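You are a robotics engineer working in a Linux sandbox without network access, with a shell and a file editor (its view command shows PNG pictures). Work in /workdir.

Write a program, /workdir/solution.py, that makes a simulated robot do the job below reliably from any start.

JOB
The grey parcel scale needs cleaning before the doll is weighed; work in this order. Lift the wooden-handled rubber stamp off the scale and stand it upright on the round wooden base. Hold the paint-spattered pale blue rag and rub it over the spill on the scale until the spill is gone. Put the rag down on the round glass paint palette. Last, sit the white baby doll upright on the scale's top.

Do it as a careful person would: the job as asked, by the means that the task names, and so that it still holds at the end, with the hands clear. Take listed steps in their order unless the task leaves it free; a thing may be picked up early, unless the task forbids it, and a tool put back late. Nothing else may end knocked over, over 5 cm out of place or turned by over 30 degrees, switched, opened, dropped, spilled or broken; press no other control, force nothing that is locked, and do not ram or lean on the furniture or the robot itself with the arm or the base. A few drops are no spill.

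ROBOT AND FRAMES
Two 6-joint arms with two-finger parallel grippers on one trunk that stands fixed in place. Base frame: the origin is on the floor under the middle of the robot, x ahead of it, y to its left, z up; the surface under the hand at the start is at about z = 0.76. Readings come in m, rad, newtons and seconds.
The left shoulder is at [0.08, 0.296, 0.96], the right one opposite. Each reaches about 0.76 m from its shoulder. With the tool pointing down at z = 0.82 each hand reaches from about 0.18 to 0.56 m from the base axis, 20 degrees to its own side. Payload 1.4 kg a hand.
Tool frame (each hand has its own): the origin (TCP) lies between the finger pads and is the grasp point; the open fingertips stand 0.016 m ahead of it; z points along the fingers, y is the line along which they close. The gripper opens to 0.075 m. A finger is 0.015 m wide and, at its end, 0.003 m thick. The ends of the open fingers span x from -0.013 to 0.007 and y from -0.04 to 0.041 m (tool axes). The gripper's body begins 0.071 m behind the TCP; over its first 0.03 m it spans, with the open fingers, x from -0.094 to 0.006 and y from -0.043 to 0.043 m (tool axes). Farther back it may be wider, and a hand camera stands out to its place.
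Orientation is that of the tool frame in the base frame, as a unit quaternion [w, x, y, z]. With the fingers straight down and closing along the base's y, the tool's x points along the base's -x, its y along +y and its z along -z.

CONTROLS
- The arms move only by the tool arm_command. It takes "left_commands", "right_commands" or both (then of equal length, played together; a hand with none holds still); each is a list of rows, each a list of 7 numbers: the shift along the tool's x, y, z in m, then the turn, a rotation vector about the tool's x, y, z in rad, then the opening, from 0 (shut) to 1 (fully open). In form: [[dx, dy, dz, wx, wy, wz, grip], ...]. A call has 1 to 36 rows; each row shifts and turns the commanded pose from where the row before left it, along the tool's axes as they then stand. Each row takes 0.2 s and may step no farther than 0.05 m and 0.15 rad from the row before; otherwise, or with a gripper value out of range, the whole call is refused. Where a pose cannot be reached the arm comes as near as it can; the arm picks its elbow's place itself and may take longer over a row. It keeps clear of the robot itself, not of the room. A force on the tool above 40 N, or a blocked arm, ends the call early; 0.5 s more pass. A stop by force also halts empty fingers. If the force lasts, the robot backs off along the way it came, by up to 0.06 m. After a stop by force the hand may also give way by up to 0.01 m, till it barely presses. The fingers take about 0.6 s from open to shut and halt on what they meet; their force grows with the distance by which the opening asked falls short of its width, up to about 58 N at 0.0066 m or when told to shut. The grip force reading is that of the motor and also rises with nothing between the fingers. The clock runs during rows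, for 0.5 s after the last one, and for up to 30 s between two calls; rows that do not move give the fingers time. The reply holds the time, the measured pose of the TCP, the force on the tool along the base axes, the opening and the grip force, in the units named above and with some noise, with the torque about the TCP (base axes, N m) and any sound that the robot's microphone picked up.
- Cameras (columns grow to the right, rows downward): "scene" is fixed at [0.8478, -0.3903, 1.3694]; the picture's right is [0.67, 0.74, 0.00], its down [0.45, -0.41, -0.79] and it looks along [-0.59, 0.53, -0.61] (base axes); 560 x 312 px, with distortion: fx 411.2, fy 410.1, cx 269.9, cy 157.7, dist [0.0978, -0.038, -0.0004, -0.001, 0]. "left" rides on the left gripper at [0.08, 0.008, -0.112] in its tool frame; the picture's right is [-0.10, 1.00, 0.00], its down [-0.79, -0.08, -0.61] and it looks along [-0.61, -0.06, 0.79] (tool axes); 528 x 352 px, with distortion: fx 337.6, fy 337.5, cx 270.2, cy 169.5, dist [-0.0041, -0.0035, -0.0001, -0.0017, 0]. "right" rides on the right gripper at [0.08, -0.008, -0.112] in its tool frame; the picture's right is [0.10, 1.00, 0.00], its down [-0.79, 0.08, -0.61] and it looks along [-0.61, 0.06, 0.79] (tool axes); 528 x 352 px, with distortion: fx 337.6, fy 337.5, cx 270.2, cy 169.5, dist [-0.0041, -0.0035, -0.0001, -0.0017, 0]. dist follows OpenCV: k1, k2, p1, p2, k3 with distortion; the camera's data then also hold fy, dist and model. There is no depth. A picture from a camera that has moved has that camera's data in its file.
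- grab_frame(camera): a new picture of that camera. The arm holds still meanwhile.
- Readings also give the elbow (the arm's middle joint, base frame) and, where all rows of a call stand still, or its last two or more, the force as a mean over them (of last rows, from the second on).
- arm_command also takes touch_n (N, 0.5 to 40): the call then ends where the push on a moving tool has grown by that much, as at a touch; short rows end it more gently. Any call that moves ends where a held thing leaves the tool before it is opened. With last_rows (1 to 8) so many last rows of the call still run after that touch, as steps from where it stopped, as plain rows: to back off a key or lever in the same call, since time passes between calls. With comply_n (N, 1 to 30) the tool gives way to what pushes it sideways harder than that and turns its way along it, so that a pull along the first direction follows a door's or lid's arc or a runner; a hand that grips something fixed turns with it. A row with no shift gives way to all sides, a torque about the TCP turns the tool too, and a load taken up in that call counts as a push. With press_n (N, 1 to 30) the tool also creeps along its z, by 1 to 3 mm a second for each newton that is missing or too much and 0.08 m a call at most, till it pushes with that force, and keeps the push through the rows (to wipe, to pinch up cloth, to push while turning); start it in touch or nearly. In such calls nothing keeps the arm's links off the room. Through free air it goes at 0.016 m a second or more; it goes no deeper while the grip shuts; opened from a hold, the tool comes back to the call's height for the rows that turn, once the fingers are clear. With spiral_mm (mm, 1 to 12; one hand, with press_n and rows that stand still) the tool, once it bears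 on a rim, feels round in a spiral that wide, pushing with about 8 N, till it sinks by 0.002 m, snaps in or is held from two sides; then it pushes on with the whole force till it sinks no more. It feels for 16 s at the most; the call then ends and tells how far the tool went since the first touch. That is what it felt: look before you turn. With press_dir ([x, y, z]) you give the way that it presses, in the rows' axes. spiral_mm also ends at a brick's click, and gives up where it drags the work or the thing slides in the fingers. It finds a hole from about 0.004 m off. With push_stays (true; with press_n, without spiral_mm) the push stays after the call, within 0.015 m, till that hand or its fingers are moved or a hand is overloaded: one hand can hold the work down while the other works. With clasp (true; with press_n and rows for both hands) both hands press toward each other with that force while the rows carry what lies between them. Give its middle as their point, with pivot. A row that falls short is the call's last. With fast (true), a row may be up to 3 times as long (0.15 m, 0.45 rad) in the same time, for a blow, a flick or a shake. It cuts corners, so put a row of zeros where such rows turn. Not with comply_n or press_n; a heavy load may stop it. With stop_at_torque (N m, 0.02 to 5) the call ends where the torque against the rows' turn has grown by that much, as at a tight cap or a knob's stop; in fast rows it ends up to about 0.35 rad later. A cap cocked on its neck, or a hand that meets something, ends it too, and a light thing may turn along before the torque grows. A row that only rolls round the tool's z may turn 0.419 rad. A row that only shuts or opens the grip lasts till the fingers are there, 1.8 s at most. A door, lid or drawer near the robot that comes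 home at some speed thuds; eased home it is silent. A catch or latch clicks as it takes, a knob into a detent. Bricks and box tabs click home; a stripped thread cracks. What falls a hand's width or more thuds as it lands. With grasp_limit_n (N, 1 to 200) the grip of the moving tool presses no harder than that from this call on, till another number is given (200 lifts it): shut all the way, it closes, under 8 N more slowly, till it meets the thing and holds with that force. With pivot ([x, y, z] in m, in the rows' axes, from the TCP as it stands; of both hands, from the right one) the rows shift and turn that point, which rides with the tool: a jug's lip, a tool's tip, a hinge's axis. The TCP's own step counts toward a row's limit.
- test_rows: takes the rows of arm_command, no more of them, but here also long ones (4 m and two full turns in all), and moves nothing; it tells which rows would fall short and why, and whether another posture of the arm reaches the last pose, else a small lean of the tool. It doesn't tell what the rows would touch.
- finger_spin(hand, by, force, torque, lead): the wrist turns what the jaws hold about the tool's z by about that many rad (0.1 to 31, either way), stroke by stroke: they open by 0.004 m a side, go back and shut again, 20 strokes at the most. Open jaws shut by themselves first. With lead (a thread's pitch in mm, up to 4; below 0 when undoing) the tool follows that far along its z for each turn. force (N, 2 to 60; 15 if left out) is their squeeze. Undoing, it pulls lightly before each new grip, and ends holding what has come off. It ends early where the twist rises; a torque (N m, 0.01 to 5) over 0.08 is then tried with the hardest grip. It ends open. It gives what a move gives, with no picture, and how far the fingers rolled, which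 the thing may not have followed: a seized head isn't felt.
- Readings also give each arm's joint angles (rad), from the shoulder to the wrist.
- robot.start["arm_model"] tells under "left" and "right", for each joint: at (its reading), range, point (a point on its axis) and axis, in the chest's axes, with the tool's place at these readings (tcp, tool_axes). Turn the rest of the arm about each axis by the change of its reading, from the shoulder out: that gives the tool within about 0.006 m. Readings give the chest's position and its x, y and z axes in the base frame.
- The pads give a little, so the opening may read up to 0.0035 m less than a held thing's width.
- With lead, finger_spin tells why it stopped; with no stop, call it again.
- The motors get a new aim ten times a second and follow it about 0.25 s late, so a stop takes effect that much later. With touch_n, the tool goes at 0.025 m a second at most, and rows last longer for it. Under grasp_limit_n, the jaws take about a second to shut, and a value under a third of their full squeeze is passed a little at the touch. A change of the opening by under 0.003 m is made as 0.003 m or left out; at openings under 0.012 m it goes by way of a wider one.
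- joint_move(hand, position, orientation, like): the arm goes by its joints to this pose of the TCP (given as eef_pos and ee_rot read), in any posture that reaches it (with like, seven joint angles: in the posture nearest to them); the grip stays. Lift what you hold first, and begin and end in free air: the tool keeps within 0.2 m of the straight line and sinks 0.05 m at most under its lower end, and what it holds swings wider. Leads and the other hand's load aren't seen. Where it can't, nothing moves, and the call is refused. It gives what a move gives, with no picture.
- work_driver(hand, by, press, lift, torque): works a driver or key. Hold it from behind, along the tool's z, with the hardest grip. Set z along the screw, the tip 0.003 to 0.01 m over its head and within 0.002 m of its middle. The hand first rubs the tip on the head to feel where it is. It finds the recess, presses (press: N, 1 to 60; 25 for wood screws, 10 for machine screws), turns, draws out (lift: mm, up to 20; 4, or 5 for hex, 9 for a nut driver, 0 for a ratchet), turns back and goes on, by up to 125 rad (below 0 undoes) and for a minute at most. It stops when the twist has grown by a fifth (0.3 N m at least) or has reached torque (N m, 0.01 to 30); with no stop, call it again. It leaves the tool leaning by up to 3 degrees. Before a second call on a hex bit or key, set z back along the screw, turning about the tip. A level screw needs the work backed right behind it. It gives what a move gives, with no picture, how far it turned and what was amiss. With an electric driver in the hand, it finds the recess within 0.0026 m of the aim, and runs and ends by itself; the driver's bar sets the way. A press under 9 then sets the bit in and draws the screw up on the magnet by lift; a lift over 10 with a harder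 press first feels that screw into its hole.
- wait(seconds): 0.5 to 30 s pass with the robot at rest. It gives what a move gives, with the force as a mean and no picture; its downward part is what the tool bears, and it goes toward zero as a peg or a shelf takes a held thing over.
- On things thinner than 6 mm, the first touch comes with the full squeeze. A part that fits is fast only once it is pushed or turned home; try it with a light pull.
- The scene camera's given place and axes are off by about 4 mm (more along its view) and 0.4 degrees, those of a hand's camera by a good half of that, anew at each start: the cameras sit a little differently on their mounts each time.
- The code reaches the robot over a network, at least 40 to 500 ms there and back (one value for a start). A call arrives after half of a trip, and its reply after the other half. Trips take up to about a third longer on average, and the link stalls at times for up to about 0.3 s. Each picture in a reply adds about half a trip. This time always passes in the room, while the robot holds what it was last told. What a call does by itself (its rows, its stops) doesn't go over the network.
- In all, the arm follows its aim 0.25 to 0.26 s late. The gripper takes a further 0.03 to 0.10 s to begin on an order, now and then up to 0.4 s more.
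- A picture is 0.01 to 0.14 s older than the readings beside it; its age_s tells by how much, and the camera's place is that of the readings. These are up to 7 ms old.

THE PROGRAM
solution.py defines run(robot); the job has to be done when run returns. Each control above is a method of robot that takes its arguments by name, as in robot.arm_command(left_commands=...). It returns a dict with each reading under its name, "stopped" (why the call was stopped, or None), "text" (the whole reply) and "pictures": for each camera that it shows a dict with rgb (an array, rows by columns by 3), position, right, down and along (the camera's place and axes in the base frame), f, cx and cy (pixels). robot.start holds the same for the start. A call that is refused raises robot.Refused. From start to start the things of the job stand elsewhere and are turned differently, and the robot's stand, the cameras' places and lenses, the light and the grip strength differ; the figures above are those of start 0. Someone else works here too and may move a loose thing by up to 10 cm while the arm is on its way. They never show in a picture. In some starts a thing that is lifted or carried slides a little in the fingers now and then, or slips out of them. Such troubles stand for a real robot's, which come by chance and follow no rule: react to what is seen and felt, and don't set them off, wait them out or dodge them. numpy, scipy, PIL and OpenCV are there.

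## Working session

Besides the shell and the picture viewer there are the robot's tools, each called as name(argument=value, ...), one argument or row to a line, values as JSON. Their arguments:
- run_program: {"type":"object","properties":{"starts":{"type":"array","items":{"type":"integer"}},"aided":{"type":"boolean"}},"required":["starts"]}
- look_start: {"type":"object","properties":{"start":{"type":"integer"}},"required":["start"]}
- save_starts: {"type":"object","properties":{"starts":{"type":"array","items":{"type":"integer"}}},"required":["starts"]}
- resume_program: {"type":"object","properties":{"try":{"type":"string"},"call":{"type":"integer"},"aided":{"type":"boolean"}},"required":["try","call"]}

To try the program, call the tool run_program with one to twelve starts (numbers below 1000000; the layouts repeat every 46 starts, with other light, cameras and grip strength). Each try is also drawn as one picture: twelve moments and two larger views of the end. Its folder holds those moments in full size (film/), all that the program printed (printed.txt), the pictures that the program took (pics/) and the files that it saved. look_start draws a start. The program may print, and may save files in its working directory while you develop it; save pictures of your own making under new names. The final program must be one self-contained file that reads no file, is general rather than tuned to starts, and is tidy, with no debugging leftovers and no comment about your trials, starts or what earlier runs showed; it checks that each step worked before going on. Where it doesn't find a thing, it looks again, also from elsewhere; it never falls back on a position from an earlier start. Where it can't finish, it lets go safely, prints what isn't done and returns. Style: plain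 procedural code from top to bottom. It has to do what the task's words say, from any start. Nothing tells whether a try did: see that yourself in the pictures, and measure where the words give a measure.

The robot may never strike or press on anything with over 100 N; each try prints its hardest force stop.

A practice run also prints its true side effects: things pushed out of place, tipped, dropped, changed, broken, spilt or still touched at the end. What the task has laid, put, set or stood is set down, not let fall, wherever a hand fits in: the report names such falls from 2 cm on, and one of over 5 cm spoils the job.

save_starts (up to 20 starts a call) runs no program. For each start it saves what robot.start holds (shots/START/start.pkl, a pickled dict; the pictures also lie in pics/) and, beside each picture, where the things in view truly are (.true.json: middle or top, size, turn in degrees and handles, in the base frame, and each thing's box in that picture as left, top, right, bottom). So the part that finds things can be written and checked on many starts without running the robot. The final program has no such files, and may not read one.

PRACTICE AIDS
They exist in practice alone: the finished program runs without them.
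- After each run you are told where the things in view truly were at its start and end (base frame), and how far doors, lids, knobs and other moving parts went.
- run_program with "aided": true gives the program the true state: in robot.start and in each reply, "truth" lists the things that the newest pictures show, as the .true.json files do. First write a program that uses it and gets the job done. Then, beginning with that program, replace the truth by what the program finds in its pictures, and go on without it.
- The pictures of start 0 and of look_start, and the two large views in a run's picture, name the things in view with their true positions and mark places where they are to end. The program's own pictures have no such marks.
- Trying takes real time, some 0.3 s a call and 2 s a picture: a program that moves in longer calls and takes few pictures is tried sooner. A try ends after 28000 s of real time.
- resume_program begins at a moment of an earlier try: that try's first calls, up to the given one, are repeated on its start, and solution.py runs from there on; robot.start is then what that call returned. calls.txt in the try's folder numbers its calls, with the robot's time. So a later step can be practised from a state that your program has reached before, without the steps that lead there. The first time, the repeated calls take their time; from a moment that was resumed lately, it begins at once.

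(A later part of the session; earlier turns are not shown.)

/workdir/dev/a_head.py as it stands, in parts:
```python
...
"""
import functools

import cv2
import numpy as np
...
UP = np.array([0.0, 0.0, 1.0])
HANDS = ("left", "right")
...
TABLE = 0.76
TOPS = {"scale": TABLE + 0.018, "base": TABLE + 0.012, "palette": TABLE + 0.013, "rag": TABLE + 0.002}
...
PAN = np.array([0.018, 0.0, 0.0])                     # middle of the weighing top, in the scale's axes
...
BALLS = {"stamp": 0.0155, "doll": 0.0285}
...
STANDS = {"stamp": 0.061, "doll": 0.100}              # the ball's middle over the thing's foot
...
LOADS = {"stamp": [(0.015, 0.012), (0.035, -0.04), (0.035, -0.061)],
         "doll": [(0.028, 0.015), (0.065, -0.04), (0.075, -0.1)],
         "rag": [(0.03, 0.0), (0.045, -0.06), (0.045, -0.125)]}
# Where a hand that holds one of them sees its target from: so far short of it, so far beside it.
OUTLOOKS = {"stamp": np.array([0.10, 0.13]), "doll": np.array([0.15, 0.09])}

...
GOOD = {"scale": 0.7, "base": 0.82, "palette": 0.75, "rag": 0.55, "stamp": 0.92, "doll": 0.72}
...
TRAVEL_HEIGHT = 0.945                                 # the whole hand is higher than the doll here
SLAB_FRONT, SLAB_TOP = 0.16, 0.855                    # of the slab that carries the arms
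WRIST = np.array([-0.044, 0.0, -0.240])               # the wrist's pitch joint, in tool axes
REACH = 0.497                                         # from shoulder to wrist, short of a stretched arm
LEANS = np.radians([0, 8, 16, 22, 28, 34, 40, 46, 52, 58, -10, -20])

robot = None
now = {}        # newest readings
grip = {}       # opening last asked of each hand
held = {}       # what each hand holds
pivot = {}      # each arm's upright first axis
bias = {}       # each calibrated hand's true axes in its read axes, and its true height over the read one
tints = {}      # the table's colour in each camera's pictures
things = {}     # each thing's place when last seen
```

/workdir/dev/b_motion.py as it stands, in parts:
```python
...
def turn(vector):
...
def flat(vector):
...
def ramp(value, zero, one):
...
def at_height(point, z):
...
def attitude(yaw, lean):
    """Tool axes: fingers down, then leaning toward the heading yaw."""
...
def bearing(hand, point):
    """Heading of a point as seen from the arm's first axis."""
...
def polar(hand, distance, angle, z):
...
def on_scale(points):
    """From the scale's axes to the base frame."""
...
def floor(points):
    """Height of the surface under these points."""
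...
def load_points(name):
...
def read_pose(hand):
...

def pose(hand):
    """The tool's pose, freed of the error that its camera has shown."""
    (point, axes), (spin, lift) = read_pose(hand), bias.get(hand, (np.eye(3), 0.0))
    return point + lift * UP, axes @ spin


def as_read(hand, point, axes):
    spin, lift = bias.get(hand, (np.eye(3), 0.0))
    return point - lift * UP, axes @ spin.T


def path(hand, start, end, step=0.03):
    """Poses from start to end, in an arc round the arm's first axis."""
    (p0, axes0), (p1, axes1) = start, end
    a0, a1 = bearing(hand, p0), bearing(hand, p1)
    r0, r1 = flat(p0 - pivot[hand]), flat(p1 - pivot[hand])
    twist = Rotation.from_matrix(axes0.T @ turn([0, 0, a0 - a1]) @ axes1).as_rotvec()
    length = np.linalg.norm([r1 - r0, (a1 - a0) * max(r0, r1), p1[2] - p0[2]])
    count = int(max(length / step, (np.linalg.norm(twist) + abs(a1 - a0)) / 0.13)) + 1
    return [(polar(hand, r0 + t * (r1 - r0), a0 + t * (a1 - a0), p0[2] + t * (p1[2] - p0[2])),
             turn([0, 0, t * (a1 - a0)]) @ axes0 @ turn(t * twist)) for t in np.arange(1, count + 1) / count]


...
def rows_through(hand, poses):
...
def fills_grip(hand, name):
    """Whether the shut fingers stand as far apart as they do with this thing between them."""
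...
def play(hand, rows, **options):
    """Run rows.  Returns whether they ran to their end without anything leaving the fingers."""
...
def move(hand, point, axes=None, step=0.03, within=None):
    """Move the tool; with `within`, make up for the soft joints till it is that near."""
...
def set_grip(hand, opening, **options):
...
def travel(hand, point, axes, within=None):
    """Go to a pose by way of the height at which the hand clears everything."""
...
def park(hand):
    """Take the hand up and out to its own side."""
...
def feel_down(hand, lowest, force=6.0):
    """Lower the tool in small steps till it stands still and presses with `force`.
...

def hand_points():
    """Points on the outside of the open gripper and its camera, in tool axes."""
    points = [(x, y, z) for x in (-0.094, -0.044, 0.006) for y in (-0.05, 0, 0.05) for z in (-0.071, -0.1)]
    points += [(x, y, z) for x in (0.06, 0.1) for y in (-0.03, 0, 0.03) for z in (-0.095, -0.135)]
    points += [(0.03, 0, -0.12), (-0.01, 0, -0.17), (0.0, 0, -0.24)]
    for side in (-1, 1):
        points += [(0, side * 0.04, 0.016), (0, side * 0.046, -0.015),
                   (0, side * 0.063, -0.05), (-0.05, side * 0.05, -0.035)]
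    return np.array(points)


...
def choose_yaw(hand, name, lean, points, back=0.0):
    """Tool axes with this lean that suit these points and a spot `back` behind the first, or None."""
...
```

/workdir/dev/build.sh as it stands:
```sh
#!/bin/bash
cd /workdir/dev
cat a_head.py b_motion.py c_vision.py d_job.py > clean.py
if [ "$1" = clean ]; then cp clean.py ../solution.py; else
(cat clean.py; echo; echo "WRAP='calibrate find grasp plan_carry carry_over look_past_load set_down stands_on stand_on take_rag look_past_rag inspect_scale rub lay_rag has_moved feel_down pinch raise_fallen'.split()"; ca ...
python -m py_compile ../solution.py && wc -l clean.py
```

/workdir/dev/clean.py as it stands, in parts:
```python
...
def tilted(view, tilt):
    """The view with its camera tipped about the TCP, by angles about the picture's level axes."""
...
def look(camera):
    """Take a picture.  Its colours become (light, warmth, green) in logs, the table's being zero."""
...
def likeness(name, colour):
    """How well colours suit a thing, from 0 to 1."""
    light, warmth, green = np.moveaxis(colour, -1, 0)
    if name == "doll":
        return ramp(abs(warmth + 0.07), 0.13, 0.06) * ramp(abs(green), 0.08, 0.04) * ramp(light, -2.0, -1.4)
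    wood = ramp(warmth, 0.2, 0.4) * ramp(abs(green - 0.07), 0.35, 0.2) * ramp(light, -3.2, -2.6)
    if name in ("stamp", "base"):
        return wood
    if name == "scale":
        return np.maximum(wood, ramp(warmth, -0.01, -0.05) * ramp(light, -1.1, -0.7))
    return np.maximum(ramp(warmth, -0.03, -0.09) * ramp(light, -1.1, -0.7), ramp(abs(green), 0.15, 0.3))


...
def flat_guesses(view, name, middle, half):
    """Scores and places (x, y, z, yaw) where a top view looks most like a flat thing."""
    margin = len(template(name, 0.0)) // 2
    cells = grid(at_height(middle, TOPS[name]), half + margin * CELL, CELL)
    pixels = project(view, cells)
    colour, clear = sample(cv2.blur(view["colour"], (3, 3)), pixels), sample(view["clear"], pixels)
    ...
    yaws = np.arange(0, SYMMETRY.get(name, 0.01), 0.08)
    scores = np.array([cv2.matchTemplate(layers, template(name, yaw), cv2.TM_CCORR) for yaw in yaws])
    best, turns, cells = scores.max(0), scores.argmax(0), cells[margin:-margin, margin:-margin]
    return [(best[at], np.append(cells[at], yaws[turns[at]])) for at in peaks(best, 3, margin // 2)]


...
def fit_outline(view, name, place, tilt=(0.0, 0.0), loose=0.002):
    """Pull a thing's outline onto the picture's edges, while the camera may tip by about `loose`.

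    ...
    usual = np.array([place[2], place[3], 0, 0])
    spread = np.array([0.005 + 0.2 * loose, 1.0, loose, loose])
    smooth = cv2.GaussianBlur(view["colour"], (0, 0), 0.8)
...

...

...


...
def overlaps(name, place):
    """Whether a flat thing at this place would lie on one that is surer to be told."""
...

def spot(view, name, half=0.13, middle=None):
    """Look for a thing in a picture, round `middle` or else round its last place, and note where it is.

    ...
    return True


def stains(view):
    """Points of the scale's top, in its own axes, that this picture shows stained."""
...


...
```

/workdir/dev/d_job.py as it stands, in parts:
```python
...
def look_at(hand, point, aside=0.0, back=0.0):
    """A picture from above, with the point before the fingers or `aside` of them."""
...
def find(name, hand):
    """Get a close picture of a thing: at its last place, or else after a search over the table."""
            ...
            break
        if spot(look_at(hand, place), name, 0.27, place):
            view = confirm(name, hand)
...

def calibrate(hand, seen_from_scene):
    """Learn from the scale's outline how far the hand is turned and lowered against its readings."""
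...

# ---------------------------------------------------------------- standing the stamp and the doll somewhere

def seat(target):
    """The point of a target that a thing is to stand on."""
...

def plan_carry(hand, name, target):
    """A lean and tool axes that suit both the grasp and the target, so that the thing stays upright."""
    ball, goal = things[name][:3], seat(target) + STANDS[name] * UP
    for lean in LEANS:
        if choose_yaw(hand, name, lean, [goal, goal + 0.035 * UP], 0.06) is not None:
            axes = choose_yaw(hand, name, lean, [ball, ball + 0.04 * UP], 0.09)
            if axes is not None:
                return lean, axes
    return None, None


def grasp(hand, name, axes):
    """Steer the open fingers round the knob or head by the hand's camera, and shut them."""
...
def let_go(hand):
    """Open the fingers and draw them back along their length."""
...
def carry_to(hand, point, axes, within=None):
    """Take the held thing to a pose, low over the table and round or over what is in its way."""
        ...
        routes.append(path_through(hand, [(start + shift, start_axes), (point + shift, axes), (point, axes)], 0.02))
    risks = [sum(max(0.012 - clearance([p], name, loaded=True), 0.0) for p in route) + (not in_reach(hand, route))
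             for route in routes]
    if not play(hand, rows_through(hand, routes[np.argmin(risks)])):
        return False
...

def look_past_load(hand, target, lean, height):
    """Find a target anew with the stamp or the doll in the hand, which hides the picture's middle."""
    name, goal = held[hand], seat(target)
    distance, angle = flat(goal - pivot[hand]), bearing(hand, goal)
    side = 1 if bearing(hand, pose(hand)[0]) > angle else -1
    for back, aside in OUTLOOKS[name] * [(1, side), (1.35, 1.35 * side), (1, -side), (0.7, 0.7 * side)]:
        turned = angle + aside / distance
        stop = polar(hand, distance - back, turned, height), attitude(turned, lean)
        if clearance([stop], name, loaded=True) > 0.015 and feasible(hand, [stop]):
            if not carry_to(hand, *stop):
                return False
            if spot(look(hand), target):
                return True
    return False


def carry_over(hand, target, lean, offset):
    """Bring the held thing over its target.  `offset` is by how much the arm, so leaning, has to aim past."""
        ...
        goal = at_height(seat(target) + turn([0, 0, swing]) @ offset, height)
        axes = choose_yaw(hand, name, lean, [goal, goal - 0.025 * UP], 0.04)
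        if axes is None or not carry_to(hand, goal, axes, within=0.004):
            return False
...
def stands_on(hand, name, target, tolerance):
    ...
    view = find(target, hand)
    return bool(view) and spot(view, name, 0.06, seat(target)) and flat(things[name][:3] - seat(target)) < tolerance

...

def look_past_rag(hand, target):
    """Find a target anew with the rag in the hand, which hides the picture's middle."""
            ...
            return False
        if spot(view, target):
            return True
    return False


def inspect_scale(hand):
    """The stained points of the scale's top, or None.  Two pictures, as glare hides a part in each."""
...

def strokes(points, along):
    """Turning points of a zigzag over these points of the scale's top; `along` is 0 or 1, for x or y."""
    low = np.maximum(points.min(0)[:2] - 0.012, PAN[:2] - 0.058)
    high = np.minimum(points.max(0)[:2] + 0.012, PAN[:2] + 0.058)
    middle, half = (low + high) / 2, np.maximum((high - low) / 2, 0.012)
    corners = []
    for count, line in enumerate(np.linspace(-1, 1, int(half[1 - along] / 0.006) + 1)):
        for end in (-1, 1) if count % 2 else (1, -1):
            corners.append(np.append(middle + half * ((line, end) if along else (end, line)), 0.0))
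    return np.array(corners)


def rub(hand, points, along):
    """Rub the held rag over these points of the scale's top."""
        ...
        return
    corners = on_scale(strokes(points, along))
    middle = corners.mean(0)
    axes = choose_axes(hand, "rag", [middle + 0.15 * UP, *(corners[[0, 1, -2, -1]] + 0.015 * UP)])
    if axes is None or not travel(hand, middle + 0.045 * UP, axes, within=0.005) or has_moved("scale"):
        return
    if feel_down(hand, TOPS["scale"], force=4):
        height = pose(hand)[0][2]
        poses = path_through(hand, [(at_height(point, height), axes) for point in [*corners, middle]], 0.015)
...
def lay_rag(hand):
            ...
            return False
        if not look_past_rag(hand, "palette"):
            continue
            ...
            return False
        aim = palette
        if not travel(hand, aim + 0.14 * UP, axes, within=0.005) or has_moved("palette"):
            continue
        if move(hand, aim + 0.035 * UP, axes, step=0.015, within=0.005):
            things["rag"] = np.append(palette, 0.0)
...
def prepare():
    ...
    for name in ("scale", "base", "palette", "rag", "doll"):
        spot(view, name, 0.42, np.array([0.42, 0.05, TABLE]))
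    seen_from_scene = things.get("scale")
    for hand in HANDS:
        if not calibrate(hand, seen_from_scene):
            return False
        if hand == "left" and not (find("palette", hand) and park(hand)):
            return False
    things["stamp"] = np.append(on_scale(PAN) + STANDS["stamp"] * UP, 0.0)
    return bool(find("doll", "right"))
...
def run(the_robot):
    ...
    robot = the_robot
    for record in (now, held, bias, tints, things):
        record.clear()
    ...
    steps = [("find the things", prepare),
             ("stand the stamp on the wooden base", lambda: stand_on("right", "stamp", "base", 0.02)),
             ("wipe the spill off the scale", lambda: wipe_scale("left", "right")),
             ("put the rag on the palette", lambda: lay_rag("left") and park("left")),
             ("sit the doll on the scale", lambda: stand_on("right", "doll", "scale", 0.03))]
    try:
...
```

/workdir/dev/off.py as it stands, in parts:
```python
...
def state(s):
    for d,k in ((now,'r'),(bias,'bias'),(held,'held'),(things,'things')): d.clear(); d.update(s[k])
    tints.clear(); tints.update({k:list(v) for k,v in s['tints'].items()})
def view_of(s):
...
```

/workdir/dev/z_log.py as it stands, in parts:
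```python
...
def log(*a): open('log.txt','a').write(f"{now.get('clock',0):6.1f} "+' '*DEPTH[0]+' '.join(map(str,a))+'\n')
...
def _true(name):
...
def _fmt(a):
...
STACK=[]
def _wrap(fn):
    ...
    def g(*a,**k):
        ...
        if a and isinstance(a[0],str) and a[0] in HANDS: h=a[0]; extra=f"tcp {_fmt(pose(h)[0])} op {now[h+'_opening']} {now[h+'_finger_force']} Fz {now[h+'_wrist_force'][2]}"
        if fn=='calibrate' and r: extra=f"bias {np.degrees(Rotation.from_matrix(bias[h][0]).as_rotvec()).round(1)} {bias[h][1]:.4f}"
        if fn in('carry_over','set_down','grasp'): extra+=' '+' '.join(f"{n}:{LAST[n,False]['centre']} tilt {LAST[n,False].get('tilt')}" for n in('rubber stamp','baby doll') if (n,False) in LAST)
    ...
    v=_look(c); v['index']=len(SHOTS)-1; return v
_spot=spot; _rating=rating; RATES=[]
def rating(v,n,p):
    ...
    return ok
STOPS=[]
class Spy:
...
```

View /workdir/dev/m2.png

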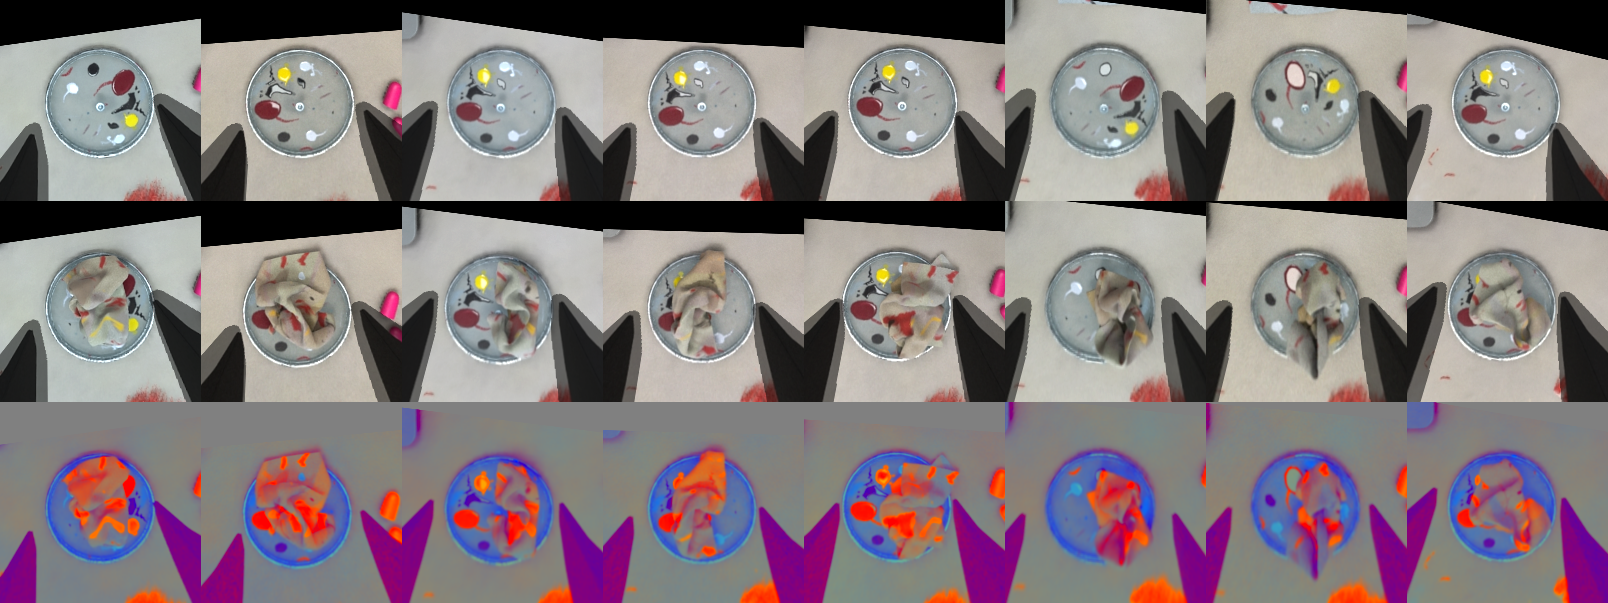

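```bash
cd /workdir/dev; cp -r . ../dev_bak1 2>/dev/null; python - <<'E'
def sub(f,a,b):
    s=open(f).read(); assert s.count(a)==1,(f,a,s.count(a)); open(f,'w').write(s.replace(a,b))
def between(f,a,b,new):
    s=open(f).read(); i=s.index(a); j=s.index(b,i) if b else len(s); open(f,'w').write(s[:i]+new+s[j:])
A,B,C,D='a_head.py','b_motion.py','c_vision.py','d_job.py'
sub(A,'import functools\n','import functools\nimport itertools\n')
sub(A,'''OUTLOOKS = {"stamp": np.array([0.10, 0.13]), "doll": np.array([0.15, 0.09])}''','''OUTLOOKS = {"stamp": [(0.10, 0.13), (0.05, 0.12), (0.15, 0.17)], "doll": [(0.15, 0.09), (0.20, 0.12), (0.11, 0.07)]}''')
sub(A,'''REACH = 0.497                                         #''','''REACH = 0.5                                           #''')
sub(A,'''
robot = None''','''TWISTS = (0.0, 0.3, -0.3, 0.6, -0.6, 0.9, -0.9)       # of the hand against the arm's heading
MARGINS = (0.018, 0.003)                              # room wanted, room needed

robot = None''')
sub(A,'''bias = {}       # each calibrated hand's true axes in its read axes, and its true height over the read one''','''bias = {}       # each calibrated hand's true axes in its read axes, and its true place less the read one''')
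sub(A,'''things = {}     # each thing's place when last seen
''','''things = {}     # each thing's place when last seen
overview = {}   # each thing's place when last seen by the scene camera
''')
between(B,'def pose(hand)','def path(','''def pose(hand):
    """The tool's pose, freed of the error that its camera has shown."""
    (point, axes), (spin, shift) = read_pose(hand), bias.get(hand, (np.eye(3), 0.0))
    return point + shift, axes @ spin


def as_read(hand, point, axes):
    spin, shift = bias.get(hand, (np.eye(3), 0.0))
    return point - shift, axes @ spin.T


''')
between(B,'def hand_points',None,'''def hand_points(opening):
    """Points on the outside of the gripper and its camera, in tool axes."""
    points = [(x, y, z) for x in (-0.094, -0.044, 0.006) for y in (-0.045, 0, 0.045) for z in (-0.071, -0.1)]
    points += [(x, y, z) for x in (0.06, 0.1) for y in (-0.03, 0, 0.03) for z in (-0.095, -0.135)]
    points += [(0.03, 0, -0.12), (-0.01, 0, -0.17), (0.0, 0, -0.24)]
    finger = [(0, 0.003, 0.016), (0, 0.008, -0.015), (0, 0.025, -0.05), (-0.05, 0.012, -0.035)]
    return np.array(points + [(x, side * (y + opening / 2), z) for x, y, z in finger for side in (-1, 1)])


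def room(hand, name, poses):
    """Least room of a hand at work on one thing: to the slab, the other tall things and the end of its reach."""
    shape = hand_points(now[hand + "_opening"] if hand in held else 0.075)
    points = np.vstack([point + shape @ axes.T for point, axes in poses]
                       + [point + load_points(name) for point, _ in poses if held.get(hand) in BALLS])
    wrists = np.array([point + axes @ WRIST - pivot[hand] for point, axes in (as_read(hand, *p) for p in poses)])
    gaps = [REACH - np.hypot(flat(wrists) - 0.02, wrists[:, 2]),
            np.maximum(points[:, 0] - SLAB_FRONT, points[:, 2] - SLAB_TOP)]
    for other in BALLS.keys() & things.keys() - {name}:
        ball, radius, foot = things[other][:3], BALLS[other], LOADS[other][-1][0]
        for wide, top in ((radius + 0.004, radius + 0.003), (foot, -0.03)):
            gaps.append(np.maximum(flat(points - ball) - wide, points[:, 2] - ball[2] - top))
    return np.concatenate(gaps).min()


def feasible(hand, poses):
    """Whether the arm, coming from above, gets to these poses."""
    angle = bearing(hand, poses[0][0])
    entry = (polar(hand, 0.3, angle, TRAVEL_HEIGHT), attitude(angle, 0.2))
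    return "short" not in robot.test_rows(**{hand + "_commands": rows_through(hand, [entry] + poses)})["text"]


def choose_axes(hand, name, points, leans=LEANS, back=0.0, margins=MARGINS):
    """The first tool axes that suit these points and a spot `back` behind the first of them, or None."""
    for margin, lean, twist in itertools.product(margins, leans, TWISTS):
        axes = attitude(bearing(hand, points[0]) + twist, lean)
        poses = [(point, axes) for point in [points[0] - back * axes[:, 2], *points]]
        if room(hand, name, poses) > margin and feasible(hand, poses):
            return axes
    return None
''')
sub(C,'''    wood = ramp(warmth, 0.2, 0.4) * ramp(abs(green - 0.07), 0.35, 0.2) * ramp(light, -3.2, -2.6)
    if name in ("stamp", "base"):
        return wood
''','''    if name == "base":
        return ramp(warmth, 0.08, 0.18) * ramp(abs(green - 0.06), 0.2, 0.12) * ramp(light, -1.4, -0.9)
    wood = ramp(warmth, 0.2, 0.4) * ramp(abs(green - 0.07), 0.35, 0.2) * ramp(light, -3.2, -2.6)
    if name == "stamp":
        return wood
''')
sub(C,'''    spread = np.array([0.005 + 0.2 * loose, 1.0, loose, loose])''','''    spread = np.array([0.005 + 0.2 * loose if view["hand"] else 0.001, 1.0, loose, loose])''')
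between(C,'def spot(','def stains','''def locate(view, name, middle, half=0.13, expected=True):
    """A thing's place as a picture shows it round `middle`, where it may be `expected`; or None.

    A camera that isn't calibrated yet may be tipped by several degrees; the view is put right."""
    unsure = view["hand"] is not None and view["hand"] not in bias
    loose = 0.08 if unsure else 0.01 if view["hand"] and name == "scale" else 0.002
    guess = ball_guesses if name in BALLS else flat_guesses
    guesses = [(score, place, (pitch, 0.0)) for pitch in (np.radians([-6, -3, 0, 3, 6]) if unsure else [0.0])
               for score, place in guess(tilted(view, (pitch, 0.0)), name, middle, half) if not overlaps(name, place)]
    if expected and name in BALLS:
        guesses += [(score, place, (0.0, 0.0)) for score, place in guess(view, name, middle, 0.012)[::3]]
    guesses.sort(key=lambda g: -g[0] - 0.15 * expected * ramp(flat(g[1][:2] - middle[:2]), 0.04, 0.02))
    best, result = GOOD[name], None
    for score, place, tilt in guesses[:5]:
        place, tilt = fit_outline(view, name, place, tilt, loose)
        merit = (rating(tilted(view, tilt), name, place) + 0.5 * score
                 + 0.2 * expected * ramp(flat(place[:2] - middle[:2]), 0.04, 0.02))
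        if merit > best:
            best, result = merit, (place, tilt)
    if result is None:
        return None
    view.update(tilted(view, result[1]))
    return result[0]


def spot(view, name, middle=None, half=0.13, beyond=0.0):
    """Look for a thing round `middle` or else round its last place; note where it is, if `beyond` that place."""
    place = locate(view, name, things[name] if middle is None else middle, half, middle is None)
    if place is not None and (not beyond or flat(place - things[name]) > beyond):
        things[name] = place
    return place is not None


''')
sub(C,'''    best, turns, cells = scores.max(0)''','''    if name == "scale":                         # its display more likely faces the robot
        scores += 0.02 * np.cos(yaws)[:, None, None] - 0.02
    best, turns, cells = scores.max(0)''')
sub(D,'spot(look_at(hand, place), name, 0.27, place)','spot(look_at(hand, place), name, place, 0.27)')
between(D,'def calibrate(','# ---------------------------------------------------------------- standing','''def calibrate(hand):
    """Learn from the scale's outline how far the hand is turned and shifted against its readings."""
    known = things.get("scale")
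    view = find("scale", hand)
    if not view:
        return False
    (point, axes), place, swing = pose(hand), things["scale"], 0.0
    if known is None or flat(place - known) > 0.04:
        known = place
    elif np.cos(known[3] - place[3]) > np.cos(0.18):
        swing = known[3] - place[3]
    things["scale"] = np.array([known[0], known[1], TOPS["scale"], place[3] + swing])
    spin = turn([0, 0, swing])
    bias[hand] = axes.T @ spin @ view["tipped"] @ axes, things["scale"][:3] - point - spin @ (place[:3] - point)
    return True


def has_moved(name):
    """Whether the scene camera sees a thing away from where it was."""
    last, limit = (overview[name], 0.02) if name in overview else (things[name], 0.035)
    place = locate(look("scene"), name, last)
    if place is None:
        return False
    overview[name] = place
    if flat(place - last) < limit:
        return False
    things[name] = place
    return True


''')
between(D,'def plan_carry(','def grasp(','''def plan_carry(hand, name, target):
    """A lean and tool axes that suit both the grasp and the target, so that the thing stays upright."""
    ball, goal = things[name][:3], seat(target) + STANDS[name] * UP
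    for margin, lean in itertools.product(MARGINS, LEANS):
        if choose_axes(hand, name, [goal, goal + 0.035 * UP], [lean], 0.06, [margin]) is not None:
            axes = choose_axes(hand, name, [ball, ball + 0.04 * UP], [lean], 0.09, [margin])
            if axes is not None:
                return lean, axes
    return None, None


''')
between(D,'    risks = [','    if not play(hand, rows_through(hand, routes','''    risks = [sum(max(0.012 - room(hand, name, [p]), 0.0) for p in route) for route in routes]
''')
between(D,'def look_past_load(','def carry_over(','''def look_past_load(hand, target, lean, height):
    """Find a target anew with the stamp or the doll in the hand, which hides the picture's middle."""
    name, goal = held[hand], seat(target)
    distance, angle = flat(goal - pivot[hand]), bearing(hand, goal)
    side = 1 if bearing(hand, pose(hand)[0]) > angle else -1
    for z, way, (back, aside) in itertools.product((height, 0.99), (side, -side), OUTLOOKS[name]):
        turned = angle + way * aside / distance
        stop = polar(hand, distance - back, turned, z), attitude(turned, lean)
        if room(hand, name, [stop]) > 0.01 and feasible(hand, [stop]):
            if not carry_to(hand, *stop):
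                return False
            if spot(look(hand), target, beyond=0.03):
                return True
    return False


''')
sub(D,'''        axes = choose_yaw(hand, name, lean, [goal, goal - 0.025 * UP], 0.04)
''','''        axes = choose_axes(hand, name, [goal, goal - 0.025 * UP], [lean], 0.04)
        if axes is None:
            axes = choose_axes(hand, name, [goal, goal - 0.025 * UP], [lean + 0.06, lean + 0.12], 0.04)
''')
sub(D,'spot(view, name, 0.06, seat(target))','spot(view, name, seat(target), 0.06)')
sub(D,'''def look_past_rag(hand, target):''','''def look_past_rag(hand, target, beyond=0.0):''')
sub(D,'''        if spot(view, target):
            return True
    return False


def inspect''','''        if spot(view, target, beyond=beyond):
            return True
    return False


def inspect''')
sub(D,'look_past_rag(hand, "palette"):','look_past_rag(hand, "palette", 0.025):')
sub(D,'''    corners = on_scale(strokes(points, along))
    middle = corners.mean(0)
    axes = choose_axes(hand, "rag", [middle + 0.15 * UP, *(corners[[0, 1, -2, -1]] + 0.015 * UP)])
''','''    corners = on_scale(strokes(points, along))
    for name in BALLS.keys() & things.keys():
        away = (corners - things[name][:3]) * (1, 1, 0)
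        corners += away * np.maximum((BALLS[name] + 0.072) / flat(away) - 1, 0.0)[:, None]
    middle = corners.mean(0)
    axes = choose_axes(hand, "rag", [middle + 0.15 * UP, *(corners + 0.015 * UP)])
''')
between(D,'def strokes(','def rub(','''def strokes(points, along):
    """Turning points of a zigzag over these points of the scale's top; `along` is 0 or 1, for x or y."""
    across = points[:, 1 - along]
    low, high = across.min() - 0.006, across.max() + 0.006
    corners = []
    for count, line in enumerate(np.linspace(low, high, int((high - low) / 0.012) + 2)):
        near = points[abs(across - line) <= abs(across - line).min() + 0.012, along]
        for end in [near.min() - 0.012, near.max() + 0.012][::1 if count % 2 else -1]:
            corners.append((line, end, 0.0) if along else (end, line, 0.0))
    return np.clip(corners, PAN - 0.058, PAN + 0.058)


''')
sub(D,'''        aim = palette
        if not travel(hand, aim + 0.14 * UP''','''        if not travel(hand, palette + 0.14 * UP''')
sub(D,'move(hand, aim + 0.035 * UP','move(hand, palette + 0.035 * UP')
sub(D,'''        spot(view, name, 0.42, np.array([0.42, 0.05, TABLE]))
    seen_from_scene = things.get("scale")
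    for hand in HANDS:
        if not calibrate(hand, seen_from_scene):
            return False
        if hand == "left" and not (find("palette", hand) and park(hand)):
            return False
''','''        spot(view, name, np.array([0.42, 0.05, TABLE]), 0.42)
    overview.update(things)
    if not (calibrate("left") and find("palette", "left") and park("left") and calibrate("right")):
        return False
''')
sub(D,'(now, held, bias, tints, things)','(now, held, bias, tints, things, overview)')
sub(D,'"base", 0.02)','"base", 0.025)'); sub(D,'"scale", 0.03))','"scale", 0.035))')
Z='z_log.py'
sub(Z,'{bias[h][1]:.4f}','{_fmt(bias[h][1])}')
between(Z,'_spot=spot','STOPS=[]','''_locate=locate; _rating=rating; RATES=[]
def rating(v,n,p):
    r=_rating(v,n,p); RATES.append((round(float(r),2),p)); return r
def locate(v,name,middle,*a,**k):
    RATES.clear(); t0=time.time(); p=_locate(v,name,middle,*a,**k); T=_true(name); ok=p is not None; last=things.get(name)
    mine=[r for r,q in RATES if ok and q is p]; other=[r for r,q in RATES if not ok or flat(q-p)>0.02]
    log('spot' if ok else 'MISS',name,f"#{v['index']}",v['hand'] or 'scene',_fmt(p) if ok else '','r',mine or [0],'other',max(other,default=None),'shift',None if last is None or not ok else (1e3*(p-last)[:3]).round().astype(int),'err',None if T is None or not ok else (1e3*(p[:3]-T)).round().astype(int),f'{time.time()-t0:.1f}s')
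    return p
''')
sub('off.py',"    tints.clear();","    for h in bias:\n        if np.ndim(bias[h][1])==0: bias[h]=(bias[h][0],bias[h][1]*UP)\n    tints.clear();")
E
./build.sh; grep -n "clearance\|in_reach\|choose_yaw" clean.py; grep -m3 -B0 -A0 "" ../runs/011_start470/calls.txt
```

```text
1021 clean.py
1 3.5 s arm_command
2 7.6 s arm_command
3 7.8 s grab_frame
```

```bash
cd /workdir/dev; cat > f_dropdata.py <<'E'

_rub=rub; _lay=lay_rag; DROPS=[]
def dropdata(hand,point):
    travel(hand,at_height(point,0.96),attitude(bearing(hand,point),0.1))
    held.pop(hand); set_grip(hand,1.0); now.update(robot.wait(seconds=1.5))
    STACK.append('heap'); p=pose(hand)[0]; things['rag']=np.append(at_height(p,0.762),0); look_at(hand,p); look_at(hand,p,back=0.07); look('scene'); STACK.pop()
    T=_true('rag'); log('DROPPED',_fmt(p),_fmt(T))
    for _ in range(3):
        axes=choose_axes(hand,'rag',[at_height(T,floor(T)+0.015),at_height(T,0.92)]); grip[hand]=0.8
        travel(hand,at_height(T,0.88),axes); STACK.append('heapnear'); look(hand); STACK.pop()
        move(hand,at_height(T,floor(T)+0.05),axes,within=0.005); feel_down(hand,0.75,force=10); set_grip(hand,0.0,grasp_limit_n=200)
        if fills_grip(hand,'rag'): held[hand]='rag'
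        move(hand,at_height(T,0.95)); log('REPICK',held,now[hand+'_opening'],now[hand+'_finger_force'])
        if hand in held: return
        let_go(hand)
def where():
    k=int(abs(robot.start['pictures']['scene']['position'][0])*1e4)%3; s=things['scale'][:3]; p=things['palette'][:3]
    return [s+(0.0,0.17,0),s+(0.02,0.02,0),(s+p)/2][k],[(s+p)/2+(-0.04,0.06,0),p+(-0.1,0.02,0),s+(0.03,0.08,0)][k]
def rub(hand,*a):
    if not DROPS: DROPS.append(1); dropdata(hand,where()[0])
    return _rub(hand,*a)
def lay_rag(hand):
    dropdata(hand,where()[1]); return _lay(hand)
E
./build.sh f_dropdata.py
```

```text
1021 clean.py
```

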